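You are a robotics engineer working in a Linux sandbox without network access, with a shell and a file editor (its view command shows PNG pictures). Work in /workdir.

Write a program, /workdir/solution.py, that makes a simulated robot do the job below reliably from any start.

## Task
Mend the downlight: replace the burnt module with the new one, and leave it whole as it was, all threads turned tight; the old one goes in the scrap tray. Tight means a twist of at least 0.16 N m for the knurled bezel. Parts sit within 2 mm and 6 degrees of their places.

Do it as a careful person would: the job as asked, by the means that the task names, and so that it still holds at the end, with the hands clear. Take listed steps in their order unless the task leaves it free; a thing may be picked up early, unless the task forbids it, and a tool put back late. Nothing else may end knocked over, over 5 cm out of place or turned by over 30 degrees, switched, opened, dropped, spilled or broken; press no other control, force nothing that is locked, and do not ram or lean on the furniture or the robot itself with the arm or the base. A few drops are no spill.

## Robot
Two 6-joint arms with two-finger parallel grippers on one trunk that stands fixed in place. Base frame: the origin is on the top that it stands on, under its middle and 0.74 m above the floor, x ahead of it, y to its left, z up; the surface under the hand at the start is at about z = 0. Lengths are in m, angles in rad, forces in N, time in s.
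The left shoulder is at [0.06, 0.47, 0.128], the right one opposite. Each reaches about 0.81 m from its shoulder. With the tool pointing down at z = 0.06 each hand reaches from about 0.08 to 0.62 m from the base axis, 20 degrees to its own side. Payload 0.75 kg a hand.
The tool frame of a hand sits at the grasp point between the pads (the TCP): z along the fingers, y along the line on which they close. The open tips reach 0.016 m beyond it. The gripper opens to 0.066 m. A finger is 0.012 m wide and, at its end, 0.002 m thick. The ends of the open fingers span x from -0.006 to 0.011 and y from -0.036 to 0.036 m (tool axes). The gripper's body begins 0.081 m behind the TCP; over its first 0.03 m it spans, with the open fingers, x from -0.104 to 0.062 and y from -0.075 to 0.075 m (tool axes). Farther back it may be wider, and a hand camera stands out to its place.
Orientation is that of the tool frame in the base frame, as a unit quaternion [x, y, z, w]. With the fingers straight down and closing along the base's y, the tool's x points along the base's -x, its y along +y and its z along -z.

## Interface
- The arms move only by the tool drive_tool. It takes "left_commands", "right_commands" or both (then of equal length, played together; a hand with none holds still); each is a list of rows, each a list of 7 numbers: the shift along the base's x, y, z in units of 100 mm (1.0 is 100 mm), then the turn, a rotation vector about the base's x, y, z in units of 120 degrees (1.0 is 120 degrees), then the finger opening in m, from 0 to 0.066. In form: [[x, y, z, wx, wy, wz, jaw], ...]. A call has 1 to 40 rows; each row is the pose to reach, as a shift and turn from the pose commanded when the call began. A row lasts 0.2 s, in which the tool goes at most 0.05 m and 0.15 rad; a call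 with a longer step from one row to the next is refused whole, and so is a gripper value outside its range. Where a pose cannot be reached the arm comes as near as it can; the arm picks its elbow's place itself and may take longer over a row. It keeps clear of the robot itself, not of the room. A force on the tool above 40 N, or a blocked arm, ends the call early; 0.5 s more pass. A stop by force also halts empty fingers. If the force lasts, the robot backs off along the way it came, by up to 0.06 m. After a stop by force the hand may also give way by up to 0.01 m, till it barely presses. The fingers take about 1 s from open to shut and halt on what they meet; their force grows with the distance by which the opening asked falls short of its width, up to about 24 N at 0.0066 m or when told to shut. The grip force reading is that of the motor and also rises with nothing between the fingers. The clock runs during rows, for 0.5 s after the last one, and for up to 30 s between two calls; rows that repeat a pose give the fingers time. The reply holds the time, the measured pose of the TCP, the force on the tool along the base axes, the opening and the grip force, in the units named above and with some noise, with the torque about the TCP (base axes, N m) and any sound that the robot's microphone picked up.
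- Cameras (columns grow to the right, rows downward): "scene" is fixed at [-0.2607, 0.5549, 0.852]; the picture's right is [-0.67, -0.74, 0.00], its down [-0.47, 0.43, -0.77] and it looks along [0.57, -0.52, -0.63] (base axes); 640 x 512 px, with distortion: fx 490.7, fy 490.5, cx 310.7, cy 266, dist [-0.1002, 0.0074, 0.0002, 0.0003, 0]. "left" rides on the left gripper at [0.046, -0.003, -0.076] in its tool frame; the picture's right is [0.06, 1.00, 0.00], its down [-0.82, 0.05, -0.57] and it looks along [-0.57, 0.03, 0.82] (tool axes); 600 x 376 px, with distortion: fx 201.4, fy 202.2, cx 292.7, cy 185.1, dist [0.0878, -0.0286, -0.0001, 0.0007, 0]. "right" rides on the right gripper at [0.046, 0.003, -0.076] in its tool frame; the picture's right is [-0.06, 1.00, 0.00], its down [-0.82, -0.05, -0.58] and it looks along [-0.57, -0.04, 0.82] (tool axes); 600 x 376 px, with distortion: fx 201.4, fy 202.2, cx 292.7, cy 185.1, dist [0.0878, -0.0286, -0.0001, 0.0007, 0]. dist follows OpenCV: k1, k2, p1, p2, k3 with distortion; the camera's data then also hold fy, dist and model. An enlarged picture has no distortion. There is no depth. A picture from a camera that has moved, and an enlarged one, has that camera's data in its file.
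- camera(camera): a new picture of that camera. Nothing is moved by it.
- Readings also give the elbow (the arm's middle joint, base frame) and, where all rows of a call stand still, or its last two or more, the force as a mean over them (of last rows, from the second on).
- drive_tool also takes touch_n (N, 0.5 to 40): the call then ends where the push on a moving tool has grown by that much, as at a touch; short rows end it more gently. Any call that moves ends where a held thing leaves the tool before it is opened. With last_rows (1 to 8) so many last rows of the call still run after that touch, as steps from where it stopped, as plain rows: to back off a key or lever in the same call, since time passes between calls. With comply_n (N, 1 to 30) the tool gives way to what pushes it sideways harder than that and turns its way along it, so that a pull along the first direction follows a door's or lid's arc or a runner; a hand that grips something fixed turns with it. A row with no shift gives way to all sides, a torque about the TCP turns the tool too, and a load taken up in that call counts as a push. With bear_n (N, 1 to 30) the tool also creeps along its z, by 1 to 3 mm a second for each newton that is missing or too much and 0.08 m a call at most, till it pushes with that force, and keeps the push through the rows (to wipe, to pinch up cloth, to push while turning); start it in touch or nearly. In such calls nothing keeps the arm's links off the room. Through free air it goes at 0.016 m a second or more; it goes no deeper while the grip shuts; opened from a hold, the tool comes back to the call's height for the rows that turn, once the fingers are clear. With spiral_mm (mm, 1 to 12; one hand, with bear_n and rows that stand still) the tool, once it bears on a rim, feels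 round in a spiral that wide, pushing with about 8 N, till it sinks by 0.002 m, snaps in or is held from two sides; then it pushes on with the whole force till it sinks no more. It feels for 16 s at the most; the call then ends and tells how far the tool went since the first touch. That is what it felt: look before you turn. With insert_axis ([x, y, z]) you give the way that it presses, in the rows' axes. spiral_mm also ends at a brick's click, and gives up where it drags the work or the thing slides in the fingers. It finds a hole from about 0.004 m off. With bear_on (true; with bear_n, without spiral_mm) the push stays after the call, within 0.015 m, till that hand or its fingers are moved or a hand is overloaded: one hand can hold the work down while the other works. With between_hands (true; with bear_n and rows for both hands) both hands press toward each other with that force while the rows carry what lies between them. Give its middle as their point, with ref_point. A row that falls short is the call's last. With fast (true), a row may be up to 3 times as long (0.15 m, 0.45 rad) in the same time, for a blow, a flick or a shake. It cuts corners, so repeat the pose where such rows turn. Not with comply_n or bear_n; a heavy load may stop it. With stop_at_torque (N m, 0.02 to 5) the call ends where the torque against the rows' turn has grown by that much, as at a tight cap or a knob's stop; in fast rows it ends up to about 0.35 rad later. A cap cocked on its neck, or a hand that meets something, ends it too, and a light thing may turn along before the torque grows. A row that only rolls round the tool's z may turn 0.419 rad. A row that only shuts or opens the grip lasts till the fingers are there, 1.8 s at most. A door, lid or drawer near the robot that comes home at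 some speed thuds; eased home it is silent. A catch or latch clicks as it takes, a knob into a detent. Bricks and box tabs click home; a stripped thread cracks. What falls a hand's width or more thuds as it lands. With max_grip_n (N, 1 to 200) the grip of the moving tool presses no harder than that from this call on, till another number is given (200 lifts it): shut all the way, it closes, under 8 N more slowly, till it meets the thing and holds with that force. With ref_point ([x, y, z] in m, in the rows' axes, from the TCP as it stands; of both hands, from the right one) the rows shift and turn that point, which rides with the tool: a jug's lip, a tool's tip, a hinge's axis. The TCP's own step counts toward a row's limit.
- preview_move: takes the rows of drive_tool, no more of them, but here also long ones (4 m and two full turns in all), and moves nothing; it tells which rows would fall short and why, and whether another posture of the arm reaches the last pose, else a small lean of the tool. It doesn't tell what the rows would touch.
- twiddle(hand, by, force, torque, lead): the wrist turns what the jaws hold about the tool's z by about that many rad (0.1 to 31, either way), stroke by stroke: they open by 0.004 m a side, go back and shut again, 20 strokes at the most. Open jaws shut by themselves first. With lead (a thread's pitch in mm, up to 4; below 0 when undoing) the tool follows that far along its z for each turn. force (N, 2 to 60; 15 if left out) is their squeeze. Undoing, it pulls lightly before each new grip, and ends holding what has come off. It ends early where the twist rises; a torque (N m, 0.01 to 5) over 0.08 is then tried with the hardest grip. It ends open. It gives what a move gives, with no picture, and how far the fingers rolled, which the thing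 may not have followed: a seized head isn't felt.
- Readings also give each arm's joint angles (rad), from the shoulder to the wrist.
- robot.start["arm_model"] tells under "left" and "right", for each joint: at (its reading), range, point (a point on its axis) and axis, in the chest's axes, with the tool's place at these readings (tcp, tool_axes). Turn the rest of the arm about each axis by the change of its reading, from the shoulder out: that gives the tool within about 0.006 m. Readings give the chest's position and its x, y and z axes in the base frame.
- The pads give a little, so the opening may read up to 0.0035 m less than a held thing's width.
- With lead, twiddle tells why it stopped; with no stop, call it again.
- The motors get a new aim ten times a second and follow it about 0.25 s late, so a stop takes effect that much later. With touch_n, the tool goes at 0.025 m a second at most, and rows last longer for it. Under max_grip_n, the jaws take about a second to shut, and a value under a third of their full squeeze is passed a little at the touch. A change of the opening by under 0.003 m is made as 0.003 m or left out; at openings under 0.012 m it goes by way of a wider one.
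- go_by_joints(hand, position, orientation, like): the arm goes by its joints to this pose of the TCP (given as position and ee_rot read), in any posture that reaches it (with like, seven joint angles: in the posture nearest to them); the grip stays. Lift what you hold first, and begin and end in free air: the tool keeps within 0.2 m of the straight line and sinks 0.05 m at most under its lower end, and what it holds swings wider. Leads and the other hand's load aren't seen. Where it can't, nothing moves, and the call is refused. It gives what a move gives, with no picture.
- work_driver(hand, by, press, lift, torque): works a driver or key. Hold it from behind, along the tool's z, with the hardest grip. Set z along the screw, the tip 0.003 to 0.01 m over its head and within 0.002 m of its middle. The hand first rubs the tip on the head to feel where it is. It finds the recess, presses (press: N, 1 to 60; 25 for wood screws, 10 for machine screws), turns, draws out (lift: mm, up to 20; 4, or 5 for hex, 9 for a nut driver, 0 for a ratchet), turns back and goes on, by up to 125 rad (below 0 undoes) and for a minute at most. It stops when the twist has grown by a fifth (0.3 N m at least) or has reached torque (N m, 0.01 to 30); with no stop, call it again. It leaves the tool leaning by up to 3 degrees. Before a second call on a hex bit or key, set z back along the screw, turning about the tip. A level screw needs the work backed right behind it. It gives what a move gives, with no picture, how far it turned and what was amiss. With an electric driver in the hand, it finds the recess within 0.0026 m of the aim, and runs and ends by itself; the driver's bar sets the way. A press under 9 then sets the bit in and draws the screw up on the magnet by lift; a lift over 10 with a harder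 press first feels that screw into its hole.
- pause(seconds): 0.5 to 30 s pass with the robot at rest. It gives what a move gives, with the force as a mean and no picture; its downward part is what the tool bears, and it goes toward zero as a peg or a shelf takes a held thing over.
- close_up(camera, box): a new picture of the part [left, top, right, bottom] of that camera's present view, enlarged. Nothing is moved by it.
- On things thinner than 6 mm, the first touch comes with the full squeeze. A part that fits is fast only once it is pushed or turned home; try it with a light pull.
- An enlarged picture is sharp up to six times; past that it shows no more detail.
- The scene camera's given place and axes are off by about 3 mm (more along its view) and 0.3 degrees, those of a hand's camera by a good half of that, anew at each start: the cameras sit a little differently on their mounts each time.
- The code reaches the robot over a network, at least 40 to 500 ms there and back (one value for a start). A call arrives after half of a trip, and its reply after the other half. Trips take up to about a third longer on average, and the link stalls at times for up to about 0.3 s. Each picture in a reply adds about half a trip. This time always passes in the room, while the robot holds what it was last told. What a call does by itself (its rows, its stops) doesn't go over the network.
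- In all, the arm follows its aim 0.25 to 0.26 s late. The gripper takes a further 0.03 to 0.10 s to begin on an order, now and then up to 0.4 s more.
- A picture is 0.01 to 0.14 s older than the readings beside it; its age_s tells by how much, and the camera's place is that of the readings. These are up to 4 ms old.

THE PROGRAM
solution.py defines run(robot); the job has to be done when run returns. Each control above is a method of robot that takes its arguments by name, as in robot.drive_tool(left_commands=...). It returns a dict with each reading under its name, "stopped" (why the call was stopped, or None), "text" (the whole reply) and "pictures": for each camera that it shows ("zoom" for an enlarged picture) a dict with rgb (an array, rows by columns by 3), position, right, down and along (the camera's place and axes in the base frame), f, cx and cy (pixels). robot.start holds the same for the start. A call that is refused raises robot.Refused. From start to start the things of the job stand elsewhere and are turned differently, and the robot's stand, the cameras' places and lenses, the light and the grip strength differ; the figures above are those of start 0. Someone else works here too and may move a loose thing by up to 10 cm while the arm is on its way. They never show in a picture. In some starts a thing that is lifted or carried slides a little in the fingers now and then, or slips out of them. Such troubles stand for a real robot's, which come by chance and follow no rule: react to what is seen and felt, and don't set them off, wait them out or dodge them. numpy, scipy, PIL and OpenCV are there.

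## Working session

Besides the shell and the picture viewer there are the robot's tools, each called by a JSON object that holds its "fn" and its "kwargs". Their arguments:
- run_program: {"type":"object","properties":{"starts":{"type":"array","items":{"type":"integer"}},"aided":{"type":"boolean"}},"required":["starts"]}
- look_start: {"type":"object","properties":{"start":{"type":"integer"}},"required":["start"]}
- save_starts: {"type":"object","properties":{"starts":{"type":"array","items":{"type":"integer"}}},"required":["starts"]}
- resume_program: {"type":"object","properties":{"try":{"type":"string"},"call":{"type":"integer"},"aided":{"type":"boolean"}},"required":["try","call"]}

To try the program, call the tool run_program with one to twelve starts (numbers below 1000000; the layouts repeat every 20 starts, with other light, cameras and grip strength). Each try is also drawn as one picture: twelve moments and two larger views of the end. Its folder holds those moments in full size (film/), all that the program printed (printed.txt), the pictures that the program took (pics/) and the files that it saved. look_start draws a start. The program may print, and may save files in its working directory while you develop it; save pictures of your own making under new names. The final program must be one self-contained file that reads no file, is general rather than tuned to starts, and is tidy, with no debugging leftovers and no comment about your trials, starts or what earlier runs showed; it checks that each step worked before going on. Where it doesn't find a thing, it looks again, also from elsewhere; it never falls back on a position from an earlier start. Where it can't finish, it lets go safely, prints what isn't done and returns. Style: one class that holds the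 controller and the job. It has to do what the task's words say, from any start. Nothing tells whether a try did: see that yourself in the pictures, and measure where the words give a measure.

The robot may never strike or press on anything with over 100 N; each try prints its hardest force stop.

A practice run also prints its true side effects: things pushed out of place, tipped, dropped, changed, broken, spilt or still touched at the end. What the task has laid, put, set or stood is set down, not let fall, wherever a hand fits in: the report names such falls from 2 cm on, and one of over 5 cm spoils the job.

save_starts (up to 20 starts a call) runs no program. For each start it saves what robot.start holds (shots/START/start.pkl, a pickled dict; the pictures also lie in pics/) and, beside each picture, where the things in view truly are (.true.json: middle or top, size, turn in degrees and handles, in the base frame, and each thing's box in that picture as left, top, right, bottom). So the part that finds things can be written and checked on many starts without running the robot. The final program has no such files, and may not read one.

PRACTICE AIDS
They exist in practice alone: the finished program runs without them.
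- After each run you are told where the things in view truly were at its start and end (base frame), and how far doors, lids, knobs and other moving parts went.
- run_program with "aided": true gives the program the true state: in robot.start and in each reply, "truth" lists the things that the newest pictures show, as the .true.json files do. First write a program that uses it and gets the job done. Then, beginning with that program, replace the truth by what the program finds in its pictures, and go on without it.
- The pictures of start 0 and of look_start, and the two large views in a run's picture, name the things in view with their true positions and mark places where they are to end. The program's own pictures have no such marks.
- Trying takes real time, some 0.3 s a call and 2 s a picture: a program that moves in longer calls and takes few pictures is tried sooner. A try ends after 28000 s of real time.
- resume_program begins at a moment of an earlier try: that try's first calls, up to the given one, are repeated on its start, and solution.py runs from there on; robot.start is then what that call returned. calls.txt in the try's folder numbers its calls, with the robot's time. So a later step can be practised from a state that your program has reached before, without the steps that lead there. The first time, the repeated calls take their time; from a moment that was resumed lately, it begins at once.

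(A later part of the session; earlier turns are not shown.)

```bash
cd /workdir; cat src/c_ctl.py
```

```text
class Mender:
    """Drives both arms and does the job. A step that goes wrong raises RuntimeError."""

    def __init__(self, robot):
        self.robot = robot
        self.state = dict(robot.start)
        self.lenses = dict(robot.start["pictures"])
        self.arms = {side: self.make_arm(side) for side in ("left", "right")}
        self.worker = None  # the arm that works at the lamp
        self.jig = self.tray = None
        self.places = {}  # the pose of each single part whose place is known
        self.lost_at = np.array([0.3, 0, 0])  # where a missing part is looked for first
        self.tried = []  # tool poses of the grasps tried since the last one that held
        self.bare = []  # places where a hand has looked for a part in vain since then
        self.calibrated, self.screwed, self.tight = False, True, False

    # ------------------------------------------------------------ readings

    def make_arm(self, side):
        model = self.state["arm_model"][side]
        chest = pose_of(self.state["chest position"], self.state["chest axes"])
        signs = MIRROR if side == "left" else np.ones(6)
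        arm = SimpleNamespace(
            side=side, signs=signs, zero=np.array(model["at"])[JOINTS] * signs,
            points=place(chest, np.array(model["point"])[JOINTS]),
            axes=unit(np.array(model["axis"])[JOINTS] @ chest[:3, :3].T) * signs[:, None],
            tool=chest @ pose_of(model["tcp"], model["tool_axes"]),
            slack=np.zeros(6), jaw=OPEN, part=None, held=None)
        self.uncalibrate(arm)
        arm.shoulder, arm.q = arm.points[1], arm.zero.copy()
        arm.mount = inv(arm.tool) @ camera_pose(self.lenses[side])
        arm.aim = inverse(arm, tool_pose(place(arm.tool, PADS) + 0.008 * UP, heading_of(arm.tool)), arm.q)
        return arm

    def uncalibrate(self, arm):
        arm.errors, arm.doubt = np.zeros(len(ARM_ERRORS)), np.diag(ARM_ERRORS ** 2)

    def ask(self, control, **arguments):
        try:
            reply = getattr(self.robot, control)(**arguments)
        except self.robot.Refused as refusal:
            raise RuntimeError(f"the robot refused: {refusal}") from refusal
        self.state.update(reply)
        for side, arm in self.arms.items():
            if side + "_position" in reply:
                pose = frame(reply[side + "_position"], Rotation.from_quat(reply[side + "_ee_rot"]).as_rotvec())
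                arm.q = inverse(arm, pose, np.array(reply[side + "_joint angles"])[JOINTS] * arm.signs)
        return reply

    def hand(self, arm):
        return true_tool(arm, arm.q, arm.errors)

    def tip(self, arm):
        """The point of the tool that is steered: the held part's foot, or else the pads."""
        return arm.held[:3, 3] if arm.part else PADS

    def other(self, arm):
        return self.arms["left" if arm.side == "right" else "right"]

    def push(self, arm):
        """The upward force on a hand."""
        return self.state[arm.side + "_contact_force"][2]

    def twist(self, arm):
        """The torque with which a hand screws in."""
        return self.state[arm.side + "_ft_torque"][2]

    def width(self, arm):
        return self.state[arm.side + "_grip_width"]

    def holds(self, arm, part):
        return abs(self.width(arm) - 2 * part.radius + 0.0015) < 0.004

    def holder(self):
        return next((arm for arm in self.arms.values() if arm.part), None)

    def bearing(self, arm, point):
        return np.arctan2(point[1] - arm.shoulder[1], point[0] - arm.shoulder[0])

    def joints_for(self, arm, pose, near=None):
        """The joint readings at which the tool truly has this pose."""
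        q = near
        if near is None:
            bearing = self.bearing(arm, pose[:3, 3])
            q = np.array([bearing, 0.1, 1.7, 0, 1.3, wrap(bearing - heading_of(pose))])
        for _ in range(2):
            q = inverse(arm, shifted(pose, -arm.errors[18:]), q, joint_offsets(arm, q, arm.errors))
        return q

    def reaches(self, arm, *poses):
        return all(is_easy(self.joints_for(arm, pose)) for pose in poses)

    # ------------------------------------------------------------ where things are

    def forget(self, *parts):
        for part in parts:
            for piece in pieces(part):
                self.places.pop(piece, None)

    def missing(self, doubted=()):
        """The parts that are neither in a hand nor at a known place that is not in doubt."""
        known = {*self.places, *(piece for arm in self.arms.values() for piece in pieces(arm.part))} - set(doubted)
        return [part for part in PARTS if known.isdisjoint(pieces(part))]

    def pile(self, point):
        """The parts that lie at a place, from the bottom up."""
        return [part for part in PARTS
                if part in self.places and apart(middle_of(part, self.places[part]), point) < 0.02]

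    def stack(self):
        return self.pile(self.jig[:3, 3])

    def uppermost(self, part):
        """What is to be taken first at a part's place, and its pose. A lens that sits in the reflector stays there."""
        part = LENS if part is PAIR else part
        *lower, top = self.pile(middle_of(part, self.places[part]))
        if top is LENS and REFLECTOR in lower and sits(self.places[LENS], pieces(PAIR, self.places[REFLECTOR])[LENS]):
            return PAIR, self.places[REFLECTOR]
        return top, self.places[top]

    def at_lamp(self, point):
        return apart(point, self.jig[:3, 3]) < 0.02

    def levels(self, part, point):
        """The heights at which a part may stand at a place: on the lamp, on the bench or on a block of the jig."""
        if self.at_lamp(point):
            return [part.seat]
        return [0, BLOCK_HEIGHT] if apart(point, self.jig[:3, 3]) < 0.075 else [0]

    def pin_turn(self, pose):
        """The least turn that brings a module's holes in line with the pins."""
        return wrap(yaw_of(self.jig) + np.pi / 2 - yaw_of(pose), np.pi)

    def seated(self, part):
        pose = self.places.get(part, np.eye(4))
        height = np.clip(pose[2, 3], TIGHT_HEIGHT, part.seat) if part is BEZEL else part.seat
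        return sits(pose, shifted(self.jig, UP * height)) and (part is not NEW or abs(self.pin_turn(pose)) < 0.08)

    def in_order(self):
        """Whether all that is on the lamp may stay there."""
        return all(part is proper and self.seated(part) for part, proper in zip(self.stack(), MENDED))

    def is_due(self, part):
        return self.in_order() and MENDED[len(self.stack())] in pieces(part)

    def scrapped(self):
        if self.tray is None or BURNT not in self.places:
            return False
        return (np.abs(place(inv(self.tray), middle_of(BURNT, self.places[BURNT]))) < (0.045, 0.06, 0.03)).all()

    def obstacles(self, but=None, lamp=NEW.entry):
        """Posts (x, y, top, radius) that stand for the jig, the lamp up to some height, the tray and the parts."""
        shapes = [(self.jig, [UP * lamp], 0.026), (self.jig, patch([0.011], [0.039], BLOCK_HEIGHT), 0.015),
                  (self.jig, patch([0.02], [0.015, 0.045], 0.009), 0.028)]
        if self.tray is not None:
            shapes += [(self.tray, border(0.053, 0.068, 0.035), 0.012), (self.tray, [UP * TRAY_FLOOR], 0.04)]
        posts = [(*point, radius) for pose, points, radius in shapes for point in place(pose, points)]
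        return np.array(posts + [post_of(part, pose) for part, pose in self.places.items() if part not in pieces(but)])

    # ------------------------------------------------------------ moving

    def drive(self, arm, aims, **options):
        """Play joint aims as rows, keeping track of the aim and of each joint's slack; tells if a stop ended it."""
        aims = [aim for a, b in zip([arm.aim, *aims], aims) for aim in short_steps(arm, a, b)]
        for first in range(0, len(aims), 40):
            path, before = np.array([arm.aim, *aims[first:first + 40]]), arm.q
            start, *poses = (forward(arm, aim)[0] for aim in path)
            rows = [[*(pose - start)[:3, 3] * 10, *turn_of(pose @ inv(start)) / np.radians(120), arm.jaw]
                    for pose in poses]
            reply = self.ask("drive_tool", **{arm.side + "_commands": np.array(rows).tolist()}, **options)
            moved = arm.q - before
            if reply["stopped"]:
                path = np.concatenate([np.linspace(a, b, 20) for a, b in zip(path, path[1:])])
                path = path[:norm(path - (arm.aim + moved), axis=1).argmin() + 1]
            if len(rows) == 1:
                slack = np.clip(arm.slack + path[-1] - arm.aim - moved, -PLAY, PLAY)
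                arm.slack = np.where(np.abs(moved) > 0.003, np.sign(moved) * PLAY, slack)
            else:
                for step in np.diff(path, axis=0):
                    arm.slack = np.clip(arm.slack + step, -PLAY, PLAY)
            arm.aim = path[-1]
            lag = twist_of(inv(forward(arm, arm.q)[0]) @ forward(arm, arm.aim)[0])
            if (reply["stopped"] and not options) or norm(lag[:3]) > 0.06 or norm(lag[3:]) > 0.25:
                raise RuntimeError(reply["stopped"] or f"the {arm.side} arm does not get where it is sent")
            if reply["stopped"]:
                return True
        return False

    def halt(self, arm):
        """Aim an arm at the place where it is, since a stop may have left its aim elsewhere."""
        arm.aim, arm.slack = arm.q - SAG, np.zeros(6)
        pose = forward(arm, arm.aim)[0]
        with suppress(RuntimeError):
            self.ask("go_by_joints", hand=arm.side, position=pose[:3, 3].tolist(),
                     orientation=Rotation.from_matrix(pose[:3, :3]).as_quat().tolist(),
                     like=np.insert(arm.aim * arm.signs, 2, 0).tolist())

    def follow(self, arm, path):
        """Lead the joints along a path, with each aim ahead of its joint by the joint's play."""
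        aims, slack, last = [], arm.slack, arm.q
        for q in path:
            slack, last = np.clip(slack + 4 * (q - last), -PLAY, PLAY), q
            aims.append(arm.aim + q - arm.q + slack - arm.slack)
        self.drive(arm, aims)

    def travel(self, arm, goal, raised=None):
        """Go straight to a tool pose, unless that stretches the wrist out; raised lifts each pose of the way."""
        start, end = self.hand(arm), self.joints_for(arm, goal)
        end[5] = np.clip(wrap(end[5]), -ROLL_LIMIT - 0.2, ROLL_LIMIT + 0.2)
        shift, tilt = (goal - start)[:3, 3], swing(start[:3, 2], goal[:3, 2])
        swept = max(norm(tilt), abs(end[0] - arm.q[0])) + abs(end[5] - arm.q[5])
        count = int(max(norm(shift) / (0.02 if arm.part else 0.03), swept / 0.11)) + 1
        path, q = [], arm.q
        for share in np.arange(1, count + 1) / count:
            pose = frame(turn=tilt * share) @ start
            pose[:3, 3] = start[:3, 3] + shift * share
            q = self.joints_for(arm, pose, q)
            path.append(np.r_[q[:5], arm.q[5] + (end[5] - arm.q[5]) * share])
        if min(q[4] for q in path) < 0.25 < end[4]:
            path = np.linspace(arm.q, end, count + 1)[1:]
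        if raised:
            path = [self.joints_for(arm, raised(true_tool(arm, q, arm.errors)), q) for q in path]
        self.follow(arm, path)

    def hop(self, arm, goal, spare=0.0):
        """Go to a tool pose, rising over whatever stands in the way, with some height to spare."""
        start, posts, points = self.hand(arm), self.obstacles(lamp=BEZEL.seat + BEZEL.height), hull(OPEN)
        if arm.part:
            rims = [ring(arm.part.radius, z) for z in (0, arm.part.height)]
            posts, points = self.obstacles(), np.vstack([hull(2 * arm.part.radius), place(arm.held, np.vstack(rims))])

        def raised(pose):
            slopes = [end[2, 3] - apart(pose[:3, 3], end[:3, 3]) - pose[2, 3] for end in (start, goal)]
            outside = place(pose, points)
            needed = max(lift(outside, posts, 0.015, 1) + 0.015, (0.02 if arm.part else 0.06) - outside[:, 2].min())
            return shifted(pose, UP * max(spare + needed, *slopes))

        if apart(start[:3, 3], goal[:3, 3]) > 0.015 or start[:3, 2] @ goal[:3, 2] < 0.95:
            if raised(start)[2, 3] > start[2, 3] + 0.003:
                self.travel(arm, raised(start))
            self.travel(arm, goal, raised)
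            if raised(goal)[2, 3] < goal[2, 3] + 0.003:
                return
        self.travel(arm, goal)

    def rise(self, arm, by):
        self.travel(arm, shifted(self.hand(arm), UP * by))

    def rest(self, arm):
        """Take a hand out of the way, to its own side."""
        goal = tool_pose((0.27, arm.shoulder[1], 0.26), 0)
        if apart(self.hand(arm)[:3, 3], goal[:3, 3]) > 0.05:
            if self.hand(arm)[2, 3] < 0.14:
                self.rise(arm, 0.15 - self.hand(arm)[2, 3])
            self.travel(arm, goal)

    def nudge(self, arm, shift, turn):
        """Shift the tip by a little while turning the tool, allowing for the play in the joints."""
        pose, jac = forward(arm, arm.q)
        effect = jac[:3] - np.cross(pose[:3, :3] @ self.tip(arm), jac[3:].T).T
        aim, aim_jac = forward(arm, arm.aim)
        free = -0.8 * (PLAY + arm.slack), 0.8 * (PLAY - arm.slack)
        order = np.r_[0, 0, 0, turn]
        for gain in [1] + [0.8] * 7:
            turns = np.linalg.solve(aim_jac, order)
            order[:3] += gain * (shift - effect @ (turns - np.clip(turns, *free)))
        order[:3] *= min(1, 0.04 / (norm(order[:3]) + 1e-9))
        self.drive(arm, [inverse(arm, frame(aim[:3, 3] + order[:3], turn) @ frame(turn=turn_of(aim)), arm.aim)])

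    def miss(self, arm, goal):
        """The shift of the tip, and the turn if it is worth making, that take the tool to a pose."""
        hand = self.hand(arm)
        turn = turn_of(goal @ inv(hand))
        return place(goal, self.tip(arm)) - place(hand, self.tip(arm)), turn * (norm(turn) > 0.01)

    def settle(self, arm, goal, within):
        """Nudge the tool until its tip is where it would be at a pose."""
        for _ in range(12):
            shift, turn = self.miss(arm, goal)
            level = abs(shift[2]) < 0.0015
            if level and norm(shift[:2]) < within and norm(turn) < 0.02:
                return
            self.nudge(arm, shift * (0.8, 0.8, 0 if level else 0.6), 0.5 * turn)
        if norm(self.miss(arm, goal)[0]) > 0.004:
            raise RuntimeError("the hand does not get to its place")

    def creep(self, arm, goal, pace=0.004):
        """Go up or down to a tool pose until there or until something is met; tells how far short it is."""
        shift, turn = self.miss(arm, goal)
        way, free, stalls = np.sign(shift[2]), None, 0
        for _ in range(40):
            left = way * shift[2]
            if left < 0.001 or stalls > 3:
                break
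            step, steer = min(pace, left), stalls < 2
            self.nudge(arm, np.r_[shift[:2] * steer, way * step], 0.6 * turn * steer)
            shift, turn = self.miss(arm, goal)
            stalls = stalls + 1 if left - way * shift[2] < 0.6 * step else 0
            against = -way * self.push(arm)
            if free is not None and against - free > (4 if stalls else 10):
                break
            if free is None or not stalls:
                free = against
        return way * shift[2]

    def roll(self, arm, angle, pace=0.4, **options):
        """Turn the last joint alone; a positive angle screws a thread in."""
        count = int(abs(angle) / pace) + 1
        return self.drive(arm, [arm.aim + np.eye(6)[5] * angle * k / count for k in range(1, count + 1)], **options)

    def grip(self, arm, opening):
        arm.jaw = opening
        self.drive(arm, [arm.aim])

    # ------------------------------------------------------------ looking

    def look(self, camera, centre=None, radius=0.0):
        """A view from a camera: the whole picture, or enlarged round a ball."""
        lens, arm = self.lenses[camera], self.arms.get(camera)
        if centre is None:
            picture = self.ask("camera", camera=camera)["pictures"][camera]
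        else:
            pose = true_camera(arm, arm.q, arm.errors) if arm else camera_pose(lens)
            corners = place(inv(pose), centre) + radius * np.vstack([np.eye(3), -np.eye(3)])
            pixels, size = project(lens, corners), np.array(np.shape(lens["rgb"])[1::-1])
            half = size * np.clip((np.ptp(pixels, axis=0) / size).max(), 1 / 6, 1) / 2
            middle = np.clip((pixels.min(0) + pixels.max(0)) / 2, half, size - half)
            box = np.r_[middle - half, middle + half].round().astype(int).tolist()
            picture = self.ask("close_up", camera=camera, box=box)["pictures"]["zoom"]
        pose = camera_pose(picture)
        if arm:
            arm.q = inverse(arm, pose @ inv(arm.mount), arm.q)
            pose = true_camera(arm, arm.q, arm.errors)
        return make_view(picture, pose)

    def correct(self, arm, view, found, known, leeway):
        """Correct an arm's model by a thing that it sees, whose pose is known within some leeway.

        Gives the thing's pose as the corrected arm sees it, or None if the two don't agree."""
        seen, axes = inv(view.pose) @ found.pose, np.kron(np.eye(2), known[:3, :3])

        def misfit(errors):
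            return axes @ twist_of(inv(true_camera(arm, arm.q, errors) @ seen) @ known)

        errors, noise = arm.errors, 2 * axes @ found.spread @ axes.T + np.diag(np.square(leeway))
        for _ in range(3):
            miss = misfit(errors)
            jac = np.stack([(misfit(errors + 1e-5 * e) - miss) / 1e-5 for e in np.eye(len(errors))], 1)
            weight, miss = inv(jac @ arm.doubt @ jac.T + noise), miss + jac @ (arm.errors - errors)
            gain = arm.doubt @ jac.T @ weight
            errors = arm.errors - gain @ miss
        if miss @ weight @ miss > 80:
            return None
        arm.errors, arm.doubt = errors, arm.doubt - gain @ jac @ arm.doubt
        return true_camera(arm, arm.q, errors) @ seen

    def grounded(self, camera, view, found):
        """The pose of a part that is seen on the bench. Lying free and seen from close by, it corrects the arm."""
        part, pose, posts = found.part, found.pose, self.obstacles()
        base = base_of(part, pose)
        if norm(base - view.pose[:3, 3]) > 0.22:
            return stood(part, pose, base * LEVEL + UP * min(self.levels(part, base), key=lambda z: abs(z - base[2])))
        if found.share < 0.7 or (apart(posts[:, :2], base[:2]) - posts[:, 3]).min() < part.radius:
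            return pose
        leeway = (1, 1, 4e-4, 4e-3, 4e-3, 1) if abs(pose[2, 2]) > 0.7 else (1, 1, 3e-3, 1, 1, 1)
        corrected = self.correct(self.arms[camera], view, found, rested(part, pose), leeway)
        return pose if corrected is None else rested(part, corrected)

    def sight(self, camera, point, reach=0.02):
        """Look closely at a place, and note which part is uppermost there and how it lies; gives that part, if any."""
        pile = self.pile(point)
        candidates = [(part, point * LEVEL + UP * z) for part in self.missing(pile) for z in self.levels(part, point)]
        if not candidates:
            return None
        middle = np.mean([foot + UP * part.height / 2 for part, foot in candidates], 0)
        view = self.look(camera, middle, max(size_of(part) for part, _ in candidates) + reach)
        vague = camera != "scene" and not (self.calibrated and camera == self.worker.side)
        found = recognise(view, candidates, reach, 0.1 if vague else 0.012 if camera == "scene" else 0.025)
        if found:
            top = post_of(found.part, found.pose)[2]
            self.forget(*(part for part in pile
                          if part.entry >= found.part.entry or post_of(part, self.places[part])[2] > top))
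            pose = found.pose if self.at_lamp(point) else self.grounded(camera, view, found)
            self.places.update(pieces(found.part, pose))
        return found and found.part

    def review(self):
        """See what is on top of the lamp, from three sides if need be, and that the lens shows in the bezel."""
        arm, middle = self.worker, self.jig[:3, 3]
        self.rest(self.other(arm))
        arm.jaw = OPEN
        for turn in 0, 0.8, -0.8:
            self.hop(arm, tool_pose(middle + 0.13 * UP, self.bearing(arm, middle) + turn, LEAN))
            if self.sight(arm.side, middle, 0.012):
                break
        else:
            self.forget(*self.stack())
        if self.seated(BEZEL) and self.seated(LENS):
            if shows(self.look(arm.side), "pale", middle + ring(0.01, LENS.seat + LENS.height)).mean() < 0.5:
                self.forget(LENS)

    def viewpoints(self, cameras):
        """Cameras to search with: first as they stand, then with the hands out of the way and at other places."""
        yield from cameras
        if self.holder():
            return
        if self.calibrated:
            self.review()
        arms = sorted(self.arms.values(), key=lambda arm: apart(arm.shoulder, self.lost_at))
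        for arm in arms:
            self.rest(arm)
        yield "scene"
        for arm in arms:
            inward = -np.sign(arm.shoulder[1])
            for bearing in sorted(inward * np.array([-0.7, 0, 0.7, 1.2]),
                                  key=lambda bearing: abs(bearing - self.bearing(arm, self.lost_at))):
                point = place(frame(arm.shoulder * LEVEL, UP * bearing), (0.3, 0, 0.24))
                self.travel(arm, tool_pose(point, bearing, -0.1))
                yield arm.side
            self.rest(arm)

    def locate(self, thing, *cameras):
        """The rough pose of the lamp or the tray."""
        for camera in self.viewpoints(cameras):
            pose = search(self.look(camera), thing)
            if pose is not None:
                return pose
        raise RuntimeError(f"the {thing.name} is nowhere to be seen")

    def scan(self, camera, part):
        """Look closely at the likeliest places that show a part's colours, until some missing part turns up."""
        posts = self.obstacles(lamp=BEZEL.seat + BEZEL.height)
        points = leads(self.look(camera), part, posts[posts[:, 2] > TRAY_FLOOR], self.lost_at)
        points = (point for point in points if sum(apart(point, bare) < 0.04 for bare in self.bare) < 2)
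        return any(self.sight(camera, point, 0.03) for point in islice(points, 3))

    def find(self):
        """Find one of the missing parts."""
        missing = self.missing()
        for camera in self.viewpoints(["scene", *self.arms]):
            if self.missing() != missing or self.scan(camera, missing[0]):
                return
        self.bare = []
        raise RuntimeError(f"the {missing[0].name} is nowhere to be seen")

    def inspect(self, arm, part, guess):
        """The pose of a part that should be close to a guessed one, or pitched from it, if it is seen so."""
        middle, across = middle_of(part, guess), self.hand(arm)[:3, 1]
        guesses = [frame(middle, across * pitch) @ frame(-middle) @ guess for pitch in (0, 0.15, -0.15, 0.3, -0.3)]
        found = best_of(measure(self.look(arm.side, middle, size_of(part) + 0.008), part, guesses, 0.012))
        return found and found.pose

    def check_hold(self, arm):
        """Measure how the part lies in the hand."""
        part, guess = arm.part, self.hand(arm) @ arm.held
        pose = self.inspect(arm, part, guess) if self.holds(arm, part) else None
        if pose is None or norm(middle_of(part, pose) - middle_of(part, guess)) > 0.008:
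            raise RuntimeError(f"the {part.name} is not in the hand as it should be")
        arm.held = inv(self.hand(arm)) @ pose
```

```bash
cd /workdir; cat src/d_job.py
```

```text
    # ------------------------------------------------------------ getting ready

    def survey(self):
        """Find the lamp, and choose the arm that works there."""
        rough = self.locate(LAMP, "scene")
        view = self.look("scene", rough[:3, 3] + 0.04 * UP, 0.1)
        found = fit(view, slide(view, rough, lamp_outline, 60)[0], lamp_outline, (0.02, 0.02, 0.02, 1e-4, 1e-4, 0.15),
                    (20, 12, 6, 3))
        self.jig = frame(rough[:3, 3], UP * yaw_of(found.pose if found.share > 0.4 else rough))
        self.places = {part: shifted(self.jig, UP * part.seat) for part in (BURNT, REFLECTOR, LENS, BEZEL)}
        self.worker, self.lost_at = self.arms["left" if rough[1, 3] > -0.025 else "right"], rough[:3, 3]
        self.rest(self.other(self.worker))

    def sight_jig(self, arm, rough):
        """Correct an arm's model by a look at the jig, if that is made out."""
        view, guesses = self.look(arm.side, self.jig[:3, 3] + 0.04 * UP, 0.09 if rough else 0.065), [self.jig]
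        if rough:
            turns = np.vstack([(0, 0, 0), 0.08 * np.eye(3), -0.08 * np.eye(3)])
            guesses = [slide(view, self.jig @ frame(turn=turn), lamp_outline, 70)[0] for turn in turns]
        found = best_of([fit(view, guess, lamp_outline, reaches=(12, 8, 4, 3, 3) if rough else (8, 4, 3))
                         for guess in guesses], 0.8 if rough else 0.6)
        return found and self.correct(arm, view, found, self.jig, [1e-4] * 3 + [1e-3] * 3) is not None

    def calibrate(self):
        """Learn the working arm's errors by looking at the jig from several sides."""
        arm, middle = self.worker, self.jig[:3, 3]
        bearing, sightings = self.bearing(arm, middle), 0
        self.rest(self.other(arm))
        self.uncalibrate(arm)
        for heading, lean, offset in 2 * [
                (0, 0.2, (-0.02, 0, 0.16)), (0, 0.3, (0, 0, 0.125)), (0.8, 0.4, (-0.05, -0.05, 0.14)),
                (-0.8, 0.4, (-0.05, 0.05, 0.14)), *((turn, 0, (-0.005, 0, 0.125)) for turn in (-2, 2, 0))]:
            point = place(frame(middle, UP * bearing), offset) + UP * (0 if sightings else 0.01)
            self.travel(arm, tool_pose(point, bearing + heading, lean))
            if (sightings and self.sight_jig(arm, rough=False)) or self.sight_jig(arm, rough=True):
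                sightings += 1
            if sightings >= 6 and heading == lean == 0:
                self.calibrated = True
                return
        raise RuntimeError("the hand's camera does not make out the jig")

    # ------------------------------------------------------------ taking

    def placer(self, part):
        """The arm that puts a part where it belongs."""
        if part is BURNT:
            return min(self.arms.values(), key=lambda arm: apart(self.tray[:3, 3], arm.shoulder))
        return self.worker

    def taker(self, part, point):
        """The arm that takes a part from a place: the one that puts it where it belongs, if it reaches that far."""
        if self.at_lamp(point):
            return self.worker
        return min(self.arms.values(),
                   key=lambda arm: (max(REACH, apart(point, arm.shoulder)), arm is not self.placer(part)))

    def opening(self, part, point):
        return OPEN if self.at_lamp(point) else min(OPEN, 2 * part.radius + 0.017)

    def crowding(self, tool, points, posts):
        """A cost for a hand that comes near posts, the trunk or the unknown things at the back of the bench."""
        outside, back = place(tool, points), max(place(tool, PADS)[0] + 0.02, self.jig[0, 3] + 0.07)
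        astray = max(0, 0.075 - apart(outside, 0).min(), (outside @ (1, 0, -0.7)).max() - back)
        return 1000 * max(0, lift(outside, posts, 0.003, 3)) + 100 * astray

    def grasps(self, arm, part, pose):
        """The costs and tool poses of the ways to take a part, the best first.

        A good one has room and a clear view, differs from those tried, and lets the part be seated or righted."""
        point = place(pose, UP * (part.hold if tilt_of(pose) < 1 else part.waist))
        point[2] = max(point[2], base_of(part, pose)[2] + 0.009)
        bearing, posts = self.bearing(arm, point), self.obstacles(but=part)
        points = np.vstack([hull(self.opening(part, point)) - back * UP for back in (0, HOVER / 2, HOVER)])
        sightline, options = np.linspace(PADS, arm.mount[:3, 3] - HOVER * UP, 8)[1:], []
        for heading in bearing + np.linspace(-2.6, 2.6, 53):
            for lean in LEANS[0] + 0.02, -0.3, 0, LEAN, 0.6, LEANS[1] - 0.01:
                tool = tool_pose((0, 0, 0), heading, lean)
                square = swing(tool[:3, 1], unit(tool[:3, 1] - pose[:3, 2] * (pose[:3, 2] @ tool[:3, 1])))
                if norm(square) < 0.35:
                    tool = frame(point, square) @ tool
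                    cost = laying(part, pose[:3, 2] @ tool[:3, :3])[0] + 3 * norm(square) ** 2
                    cost += 0.1 * (heading - bearing) ** 2 + 0.5 * (lean - LEAN) ** 2
                    cost += self.crowding(tool, points, posts)
                    cost += 100 * max(0, lift(place(tool, sightline), posts, 0.015, 10))
                    cost += 4 * sum(likeness(tool, tried) for tried in self.tried)
                    if part is NEW and arm is self.worker:
                        at_pins = heading + self.pin_turn(pose) - self.bearing(arm, self.jig[:3, 3])
                        cost += 0.5 * wrap(at_pins, np.pi) ** 2
                    options.append((cost, tool))
        options.sort(key=itemgetter(0))
        return ((cost, tool) for cost, tool in options if self.reaches(arm, tool, tool @ frame(-HOVER * UP)))

    def best_grasp(self, arm, part, pose):
        for _, tool in self.grasps(arm, part, pose):
            return tool
        raise RuntimeError(f"the {part.name} is out of reach")

    def approach(self, arm, part, pose):
        """Hover over a part and see how it lies; gives its pose and the tool's for it, or None if it has gone."""
        goal = self.best_grasp(arm, part, pose)
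        for _ in range(3):
            self.hop(arm, goal @ frame(-HOVER * UP))
            self.lost_at, before = middle_of(part, pose), goal
            seen = self.sight(arm.side, self.lost_at)
            if not seen:
                self.forget(part)
                self.tried.append(goal)
                self.bare.append(self.lost_at)
                return None
            top, pose = self.uppermost(seen)
            if top is not part:
                return None
            goal = self.best_grasp(arm, part, pose)
            if likeness(before, goal) > 0.75:
                break
        return pose, goal

    def grasp(self, arm, part, pose, goal):
        """Come down round a part and shut the fingers on it, with their tips just clear of what it lies on."""
        self.forget(part)
        self.tried.append(goal)
        self.travel(arm, shifted(goal, UP * (post_of(part, pose)[2] + 0.012 - place(goal, PADS)[2])))
        short = self.creep(arm, goal, 0.007)
        if short > 0.004:
            raise RuntimeError(f"the fingers meet something on their way to the {part.name}")
        if short > 0.001:
            goal = shifted(goal, UP * (short + 0.0015))
            self.creep(arm, goal)
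        self.settle(arm, goal, 0.001)
        self.grip(arm, 0)
        if not self.holds(arm, part):
            raise RuntimeError(f"the fingers missed the {part.name}")
        arm.part, arm.held = part, inv(self.hand(arm)) @ pose

    def take(self, wanted):
        """Pick up a part from the lamp or the bench, or first what lies on it."""
        part, pose = self.uppermost(wanted)
        point = middle_of(part, pose)
        arm = self.taker(part, point)
        self.rest(self.other(arm))
        arm.jaw = self.opening(part, point)
        plan = self.approach(arm, part, pose)
        if plan:
            self.grasp(arm, part, *plan)
            start, nested = self.hand(arm), (part.entry - part.seat) * self.at_lamp(point)
            if self.creep(arm, shifted(start, UP * (nested + 0.012)), 0.005) > 0.006 and nested:
                self.creep(arm, start)
                self.screwed = part is BEZEL
                self.release(arm)
                raise RuntimeError(f"the {part.name} is stuck")
            self.check_hold(arm)
            self.tried, self.bare = [], []

    # ------------------------------------------------------------ putting down

    def handy(self, arm):
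        """Whether the part in a hand is held so that it can go to its place."""
        return laying(arm.part, arm.held[:3, 2])[0] < 0.2

    def free_spot(self, arm, relay=False):
        """A bare place on the bench near the lamp; for a relay, one that both arms reach."""
        spots, middle, posts = grid((0.13, 0.45), (-0.45, 0.45), 0.01), self.jig[:3, 3], self.obstacles()
        clutter = coverage(self.look("scene"), spots, ("not green", np.vstack([ring(0.02, 0), ring(0.05, 0)])))
        cost, room = apart(spots, middle) + 0.3 * clutter, 0.07 if self.handy(arm) else 0.14
        limits = [(apart(spots[:, None, :2], posts[:, :2]) - posts[:, 3]).min(1) - room,
                  middle[0] - 0.02 - spots[:, 0], apart(spots, 0) - 0.1 - room]
        for user in self.arms.values() if relay else [arm]:
            limits += [REACH - 0.02 - apart(spots, user.shoulder), apart(spots, user.shoulder) - 0.24]
        if not relay:
            cost += 0.5 * np.maximum(0, REACH - apart(spots, self.other(arm).shoulder))
        return spots[(cost - 30 * np.minimum(0, limits).sum(0)).argmin()]

    def carrying(self, arm, point, heading=None):
        """The tool pose that has the held part standing on a point, facing as it does or another way.

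        Over the lamp, the new module's holes are in line with the pins."""
        up = laying(arm.part, arm.held[:3, 2])[1]
        tool = tool_pose(point, heading_of(self.hand(arm)) if heading is None else heading, lean_of(up))
        pose = frame(turn=swing(tool[:3, :3] @ up, UP)) @ tool @ arm.held
        if arm.part is NEW and self.at_lamp(point):
            pose = frame(turn=UP * self.pin_turn(pose)) @ pose
        return stood(arm.part, pose, point) @ inv(arm.held)

    def facing(self, arm, point):
        """The way to face at a point: along the arm if it can, or as suits the next grasp of a part to be righted."""
        part, bearing = arm.part, self.bearing(arm, point)

        def cost(heading):
            tool = self.carrying(arm, point, heading)
            q = self.joints_for(arm, tool)
            effort = 0.1 * (heading - bearing) ** 2 + 0.3 * q[3] ** 2 + 100 * (not is_easy(q))
            if self.handy(arm) or not is_easy(q):
                return effort
            pose = stood(part, tool @ arm.held, point * LEVEL)
            regrasp = next(self.grasps(self.taker(part, point), part, pose), [30])[0]
            return effort + regrasp + self.crowding(pose @ inv(arm.held), hull(OPEN), self.obstacles())

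        return min(bearing + np.linspace(-2.4, 2.4, 13), key=cost)

    def carry_to(self, arm, point):
        """Carry the held part to a point, and level it there if it has turned a little in the fingers."""
        for _ in range(3):
            self.hop(arm, self.carrying(arm, point, self.facing(arm, point)))
            if self.handy(arm):
                self.check_hold(arm)
            if not self.handy(arm) or norm(self.miss(arm, self.carrying(arm, point))[1]) < 0.04:
                return
            self.rise(arm, 0.008)

    def let_go(self, arm):
        """Open the fingers and rise clear of what they held."""
        part, arm.part = arm.part, None
        if arm.jaw == 0:
            self.grip(arm, min(OPEN, 2 * part.radius + 0.014) if part else OPEN)
        self.creep(arm, shifted(self.hand(arm), UP * ((part or BEZEL).radius + 0.002)), 0.008)
        self.rise(arm, 0.018)

    def release(self, arm):
        """Leave the held part where it stands."""
        pose = self.hand(arm) @ arm.held
        self.places.update(pieces(arm.part, pose))
        self.lost_at = middle_of(arm.part, pose)
        self.let_go(arm)

    def set_down(self, arm, point):
        """Lower the held part on to a level surface, let it go and see how it stands."""
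        self.carry_to(arm, point + 0.014 * UP)
        exact = arm is self.worker and self.handy(arm)
        if self.creep(arm, self.carrying(arm, point - UP * (0 if exact else 0.004))) > 0.012:
            raise RuntimeError(f"something is in the way of the {arm.part.name}")
        part = arm.part
        self.release(arm)
        if not self.sight(arm.side, self.lost_at):
            self.forget(part)
        if self.stack() and self.in_order():
            self.review()

    def scrap(self, arm):
        """Lay the held module in the tray, if that is still at its place."""
        point = self.tray[:3, 3]
        self.carry_to(arm, point + 0.06 * UP)
        self.tray = None
        self.tray = self.locate(TRAY, arm.side, "scene", self.other(arm).side)
        if apart(self.tray[:3, 3], point) < 0.015:
            self.set_down(arm, self.tray[:3, 3] + TRAY_FLOOR * UP)

    def seat(self, arm):
        """Put the held part in its place on the lamp, unless it has turned too far in the fingers."""
        part, middle = arm.part, self.jig[:3, 3]
        for offset in (0, 0, 0), (0, 0, 0), *ring(0.001, 0, 4):
            self.carry_to(arm, middle + UP * (part.entry + 0.018))
            if not self.handy(arm):
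                return
            entry = self.carrying(arm, middle + offset + UP * (part.entry + 0.003))
            if self.creep(arm, entry) > 0.004:
                raise RuntimeError(f"something is in the way of the {part.name}")
            self.settle(arm, entry, 0.0006)
            if self.creep(arm, shifted(entry, UP * (part.seat - part.entry - 0.003)), 0.003) < 0.0022:
                self.release(arm)
                self.review()
                return
            self.creep(arm, shifted(entry, UP * 0.005))
            self.rise(arm, 0.01)
        raise RuntimeError(f"the {part.name} does not go home")

    def deliver(self, arm):
        """Put the held part where it belongs; or else on the bench, to wait, to be righted or for the other arm."""
        relay = arm is not self.placer(arm.part)
        if relay or not self.handy(arm) or not (arm.part is BURNT or self.is_due(arm.part)):
            self.set_down(arm, self.free_spot(arm, relay))
        elif arm.part is BURNT:
            self.scrap(arm)
        else:
            self.seat(arm)

    # ------------------------------------------------------------ the thread

    def clasp(self, arm, height, roll):
        """Take the bezel on the lamp with the hand upright and its last joint at an angle."""
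        point = self.jig[:3, 3] + UP * (height + BEZEL.hold)
        bearing, arm.jaw = self.bearing(arm, point), OPEN
        goal = tool_pose(point, bearing - roll)
        if norm(self.miss(arm, goal)[0]) > 0.008:
            self.hop(arm, tool_pose(point + 0.04 * UP, bearing))
            self.roll(arm, roll - arm.q[5])
            self.travel(arm, shifted(goal, 0.03 * UP))
            self.creep(arm, goal, 0.007)
        else:
            self.roll(arm, roll - arm.q[5])
        self.settle(arm, goal, 0.001)
        self.grip(arm, 0)
        if not self.holds(arm, BEZEL):
            raise RuntimeError("the fingers missed the bezel")

    def unclasp(self, arm, guess):
        """Open the hand, turn it to the front and measure the height of the bezel."""
        self.grip(arm, OPEN)
        for roll in 0, 0.8, -0.8:
            self.roll(arm, roll - arm.q[5])
            pose = self.inspect(arm, BEZEL, shifted(self.jig, UP * guess))
            if pose is not None:
                self.places[BEZEL] = pose
                return pose[2, 3]
        raise RuntimeError("the bezel is not seen on the lamp")

    def unscrew(self):
        """Turn the bezel out until it stops rising."""
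        arm, height = self.worker, TIGHT_HEIGHT
        for _ in range(8):
            self.clasp(arm, height, ROLL_LIMIT)
            self.roll(arm, -2 * ROLL_LIMIT, 0.2)
            before, height = height, self.unclasp(arm, height + 0.001)
            if height > BEZEL.seat - 0.001 and height - before < 0.0009:
                self.screwed = False
                return self.let_go(arm)
        raise RuntimeError("the bezel does not come loose")

    def snug(self, arm, wanted):
        """Turn on in small steps until the twist is as wanted or the fingers slip; gives the twist reached."""
        start, twists = self.hand(arm), [0, 0]
        while len(twists) < 16 and np.mean(twists[-2:]) < wanted and arm.q[5] < ROLL_LIMIT + 0.1:
            self.roll(arm, 0.05)
            if norm(self.miss(arm, start)[0][:2]) > 0.002:
                break
            twists.append(self.twist(arm))
        return np.convolve(twists, [0.5, 0.5]).max()

    def tighten(self):
        """Turn the bezel in until it is down and the twist has grown well beyond that of the running thread."""
        arm, height, running, wanted = self.worker, self.places[BEZEL][2, 3], [], 1.5 * TIGHT_TWIST
        self.screwed = True
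        for _ in range(9):
            self.clasp(arm, height, -ROLL_LIMIT)
            growth = 0
            if self.roll(arm, 2 * ROLL_LIMIT, 0.2, stop_at_torque=0.1):
                idle = np.median(running or [0.1])
                growth = self.snug(arm, idle + wanted) - idle
            else:
                running.append(self.twist(arm))
            height = self.unclasp(arm, max(TIGHT_HEIGHT, height - 0.001))
            if growth >= wanted and height < TIGHT_HEIGHT + 0.001:
                self.tight = True
                print(f"The bezel is down and holds a twist of over {growth:.2f} N m.")
                return self.let_go(arm)
            if growth >= wanted:
                break
            if growth > TIGHT_TWIST / 2:
                wanted = max(TIGHT_TWIST, wanted - 0.03)
        self.unscrew()
        self.take(BEZEL)
        raise RuntimeError("the bezel does not screw down tight")

    # ------------------------------------------------------------ the job

    def step(self):
        """Do the next thing that the places of the parts call for."""
        if self.jig is None:
            self.survey()
        elif self.tray is None:
            self.tray = self.locate(TRAY, "scene", *self.arms)
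        elif self.holder():
            self.deliver(self.holder())
        elif self.missing():
            self.find()
        elif not self.calibrated:
            self.calibrate()
        elif not self.in_order() and self.screwed and BEZEL in self.stack():
            self.unscrew()
        elif not self.in_order():
            self.take(self.stack()[-1])
        elif not self.scrapped():
            self.take(BURNT)
        elif len(self.stack()) < len(MENDED):
            self.take(MENDED[len(self.stack())])
        else:
            self.tighten()

    def unload(self, arm):
        """Put down a part that may hang anywhere in the fingers, feeling for the bench."""
        self.creep(arm, shifted(self.hand(arm), 0.025 * UP), 0.008)
        spot = self.free_spot(arm)
        self.hop(arm, self.carrying(arm, spot + 0.035 * UP, self.facing(arm, spot)), spare=0.025)
        self.creep(arm, self.carrying(arm, spot - 0.004 * UP))

    def free_hands(self):
        """Put down what is still held, and get the hands into free air."""
        self.ask("pause", seconds=1)
        for arm in self.arms.values():
            self.halt(arm)
            if arm.part and self.width(arm) > 0.01:
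                self.unload(arm)
            if arm.part:
                self.lost_at = place(self.hand(arm), PADS)
            if arm.jaw == 0 or self.hand(arm)[2, 3] < 0.11:
                self.let_go(arm)

    def recover(self):
        self.free_hands()
        if self.calibrated:
            self.uncalibrate(self.other(self.worker))
            self.review()

    def withdraw(self):
        self.free_hands()
        for arm in self.arms.values():
            self.rest(arm)

    def works(self, action):
        try:
            action()
        except (RuntimeError, ValueError, cv2.error) as trouble:
            print(f"Trouble: {trouble}.")
            return False
        return True

    def undone(self):
        jobs = [] if self.scrapped() else ["the burnt module is not in the scrap tray"]
        jobs += [f"the {part.name} is not fitted" for part in MENDED if self.jig is None or not self.seated(part)]
        return jobs if self.tight else jobs + ["the bezel is not tightened on the mended lamp"]

    def mend(self):
        """Work step by step, recovering from each trouble, until the lamp is whole or there is no getting on."""
        action, troubles = self.step, 0
        for _ in range(MOST_STEPS):
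            if self.works(action):
                action = self.step
            else:
                action, troubles = self.recover, troubles + 1
            if self.tight or troubles > MOST_TROUBLES:
                break
        for _ in range(3):
            if self.works(self.withdraw):
                break
        print("Not done: " + "; ".join(self.undone()) + "." if self.undone() else "The downlight is mended.")
```

```bash
cd /workdir; ls runs | tail -30; cat src/dev.py src/x9.py src/x7.py; cat ed.py
```

```text
035_start68
035_start69
035_start70
035_start71
035_start72
036_start32
036_start33
036_start35
036_start40
036_start42
036_start73
036_start74
036_start75
036_start76
036_start77
036_start78
036_start79
037_start32
039_start32
039_start40
039_start74
039_start76
039_start77
039_start79
039_start80
039_start81
039_start82
039_start83
039_start84
039_start85

import pickle, base64
np.set_printoptions(precision=2, suppress=True, linewidth=170)
NAMED={p.name:p for p in PARTS}
LOG=open('log.txt','w'); _print=print
def print(*a,**k):
    _print(*a,**k)
    if 'file' not in k: _print(*a,file=LOG,flush=True)
_recognise=recognise; LAST={}
def recognise(view,points,reach,vague):
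    f=_recognise(view,points,reach,vague); LAST.update(found=f,points=points,reach=reach); return f
class Dev(Mender):
    def __init__(s, robot, load=None):
        s.log=[]; s.views=[]; s.n=0; s.depth=0; s.k=0
        if load:
            d=pickle.loads(base64.b64decode(load)); s.__dict__.update(d); s.robot=robot; s.state=dict(robot.start); s.depth=0
            s.places={NAMED[n]:p for n,p in s.places.items()}
            for a in s.arms.values(): a.part=a.part and NAMED[a.part]
            for k,l in s.lenses.items(): l['rgb']=np.zeros(l['rgb'],np.uint8)
            s.ask('pause',seconds=.5)
        else: super().__init__(robot)
    def p(s,*a): print(f'{s.n:3d} {s.state.get("clock",0):5.0f}'+'  '*s.depth,*a,file=LOG,flush=True)
    def ask(s, control, **a):
        r=super().ask(control, **a); s.n+=1
        s.log.append((control,a,{k:v for k,v in r.items() if k not in('pictures','text')}))
        x=[l for l in r['text'].split('\n') if l and not l.startswith(('left','right','chest','clock')) and control in('drive_tool','pause')]
        if x: s.p('>>',x)
        return r
    def mark(s):
        d={k:v for k,v in s.__dict__.items() if k not in('robot','state','log','views','places','arms','worker')}
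        d['arms']={k:SimpleNamespace(**{**vars(a),'part':a.part and a.part.name}) for k,a in s.arms.items()}; d['worker']=s.worker and d['arms'][s.worker.side]
        d['places']={p.name:x for p,x in s.places.items()}
        d['lenses']={k:{**l,'rgb':np.shape(l['rgb'])} for k,l in s.lenses.items()}
        open('marks.txt','a').write(f'{s.n} '+base64.b64encode(pickle.dumps(d)).decode()+'\n')
    def works(s,action):
        s.mark(); s.p('====',action.__name__,{p.name[:4]:(middle_of(p,x)*1e3).round().astype(int).tolist()+[round(np.degrees(tilt_of(x)))] for p,x in s.places.items()}); return super().works(action)
    def look(s,camera,centre=None,radius=0.):
        v=super().look(camera,centre,radius); s.views.append(dict(n=s.n,tag=camera,pic={k:x for k,x in v.lens.items() if k!='rgb'},pose=v.pose,jig=s.jig,centre=centre)); return v
    def told(s,part,pose): return f'{part.name} at {(base_of(part,pose)-s.jig[:3,3]*s.at_lamp(pose[:3,3]))*1e3} tilt {np.degrees(tilt_of(pose)):.1f} yaw {np.degrees(yaw_of(pose)):.1f}'
    def sight(s,camera,point,reach=.02):
        LAST.clear(); r=super().sight(camera,point,reach); f=LAST.get('found')
        if LAST: s.views[-1].update(points={p.name:x for p,x in LAST['points'][::-1]},reach=reach,part=f and f.part.name,found=f and f.pose)
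        s.p('sight',camera,point*1e3,[p.name[:4] for p,_ in LAST.get('points',[])],f and f'share {f.share:.2f} score {f.score:.0f} '+s.told(f.part,f.pose)); return r
    def scan(s,camera,part):
        s.p('scan',camera,part.name); k=len(s.views); posts=s.obstacles(lamp=BEZEL.seat+BEZEL.height)
        try: return super().scan(camera,part)
        finally: s.views[k].update(scan=part.name,posts=posts,near=s.lost_at)
    def inspect(s,arm,part,guess):
        pose=super().inspect(arm,part,guess); s.views[-1].update(part=part.name,guess=guess,found=pose)
        s.p('inspect',None if pose is None else s.told(part,pose)+f' d {(middle_of(part,pose)-middle_of(part,guess))*1e3} {np.degrees(norm(pose[:3,2]-guess[:3,2])):.1f}'); return pose
    def correct(s,arm,view,found,known,leeway):
        h=s.hand(arm); r=super().correct(arm,view,found,known,leeway); s.p('correct',r is not None,f'share {found.share:.2f}',twist_of(inv(h)@s.hand(arm))*1e3); return r
    def locate(s,thing,*c):
        r=super().locate(thing,*c); s.p('locate',thing.name,r[:2,3]*1e3,round(np.degrees(yaw_of(r)))); return r
    def nudge(s,arm,shift,turn):
        super().nudge(arm,shift,turn); s.say(arm,'. %5.1f'%(shift[2]*1e3),s.tip(arm))
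    def grip(s,arm,o): super().grip(arm,o); s.say(arm,'grip')
    def roll(s,arm,angle,pace=.4,**o): r=super().roll(arm,angle,pace,**o); s.say(arm,'roll %.2f'%angle); return r
    def travel(s,arm,goal,height=None): super().travel(arm,goal,height); s.say(arm,'travel err %s'%((s.hand(arm)-goal)[:3,3]*1e3).round(1))
    def say(s,arm,t='',point=PADS):
        T=s.hand(arm); h=arm.side; P=T@arm.held if arm.part else T
        s.p(t,h[0],((place(T,point)-(0 if s.jig is None else s.jig[:3,3]))*1e3).round(1),'tilt',np.degrees(P[:2,2]).round(1),'q6 %.2f'%arm.q[5],'F',s.state[h+'_contact_force'],'M',s.state[h+'_ft_torque'],'w',s.state[h+'_grip_width'])
    def save(s): pickle.dump(s.log,open('log.pkl','wb')); pickle.dump(s.views,open('views.pkl','wb'))
def traced(name):
    def f(s,*a,**k):
        s.p(name.upper(),*[getattr(x,'name',None) or getattr(x,'side',None) or (x if isinstance(x,(str,float)) else x*1e3 if np.shape(x)==(3,) else '') for x in a]); s.depth+=1
        try: return getattr(Mender,name)(s,*a,**k)
        finally: s.depth-=1
    setattr(Dev,name,f)
for n_ in 'survey calibrate approach grasp take let_go set_down scrap seat unload review clasp unscrew tighten snug find rest settle creep'.split(): traced(n_)
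class Faulty(Dev):
    def plan(s):
        s.rng=np.random.default_rng(int(abs(s.state['left_position'][0]*1e4+s.state['right_position'][1]*1e8))+SEED); s.leg=0
        s.faults=set(s.rng.choice(6,2,replace=False).tolist())
    def deliver(s,arm):
        leg=s.leg; s.leg+=1
        if leg not in s.faults: return super().deliver(arm)
        r=s.rng; m=s.jig[:3,3]; b=s.bearing(arm,m); mode=r.choice(['edge','tumble'])
        if arm is not s.worker: mode='tumble'; m=s.hand(arm)[:3,3]*LEVEL
        a=r.uniform(0,6.28); way=np.array([np.cos(a),np.sin(a),0])
        if mode=='edge':
            top=max([NEW.entry]+[post_of(p,s.places[p])[2] for p in s.stack()])
            tool=s.carrying(arm,m+way*r.uniform(.005,.045)+UP*(top+r.uniform(.008,.02)),b)
        else:
            way[0]=-abs(way[0]); tool=tool_pose(m+way*r.uniform(.08,.13)+UP*r.uniform(.07,.11),b,r.choice([-.5,-.3,.7,.9]))
        s.hop(arm,tool); print('FAULT',mode,arm.part.name,((place(s.hand(arm),PADS)-s.jig[:3,3])*1e3).round())
        s.grip(arm,OPEN); s.grip(arm,0)
        raise RuntimeError('dropped')
SEED=1
def run(robot):
    s=Faulty(robot); s.plan()
    try: s.mend()
    finally: s.save()
def run(robot):
    s=Dev(robot)
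    try: s.mend()
    finally: s.save()
class F:
    def __init__(s,n): s.n='/workdir/src/'+n; s.s=open(s.n).read()
    def rep(s,a,b):
        assert s.s.count(a)==1,(s.s.count(a),a)
        s.s=s.s.replace(a,b); s.w()
    def cut(s,a,b,new):
        i=s.s.index(a); j=s.s.index(b,i) if b else len(s.s)
        s.s=s.s[:i]+new+s.s[j:]; s.w()
    def w(s): open(s.n,'w').write(s.s)
A,B,C,D,V=map(F,('a_geom.py','b_vision.py','c_ctl.py','d_job.py','dev.py'))
```

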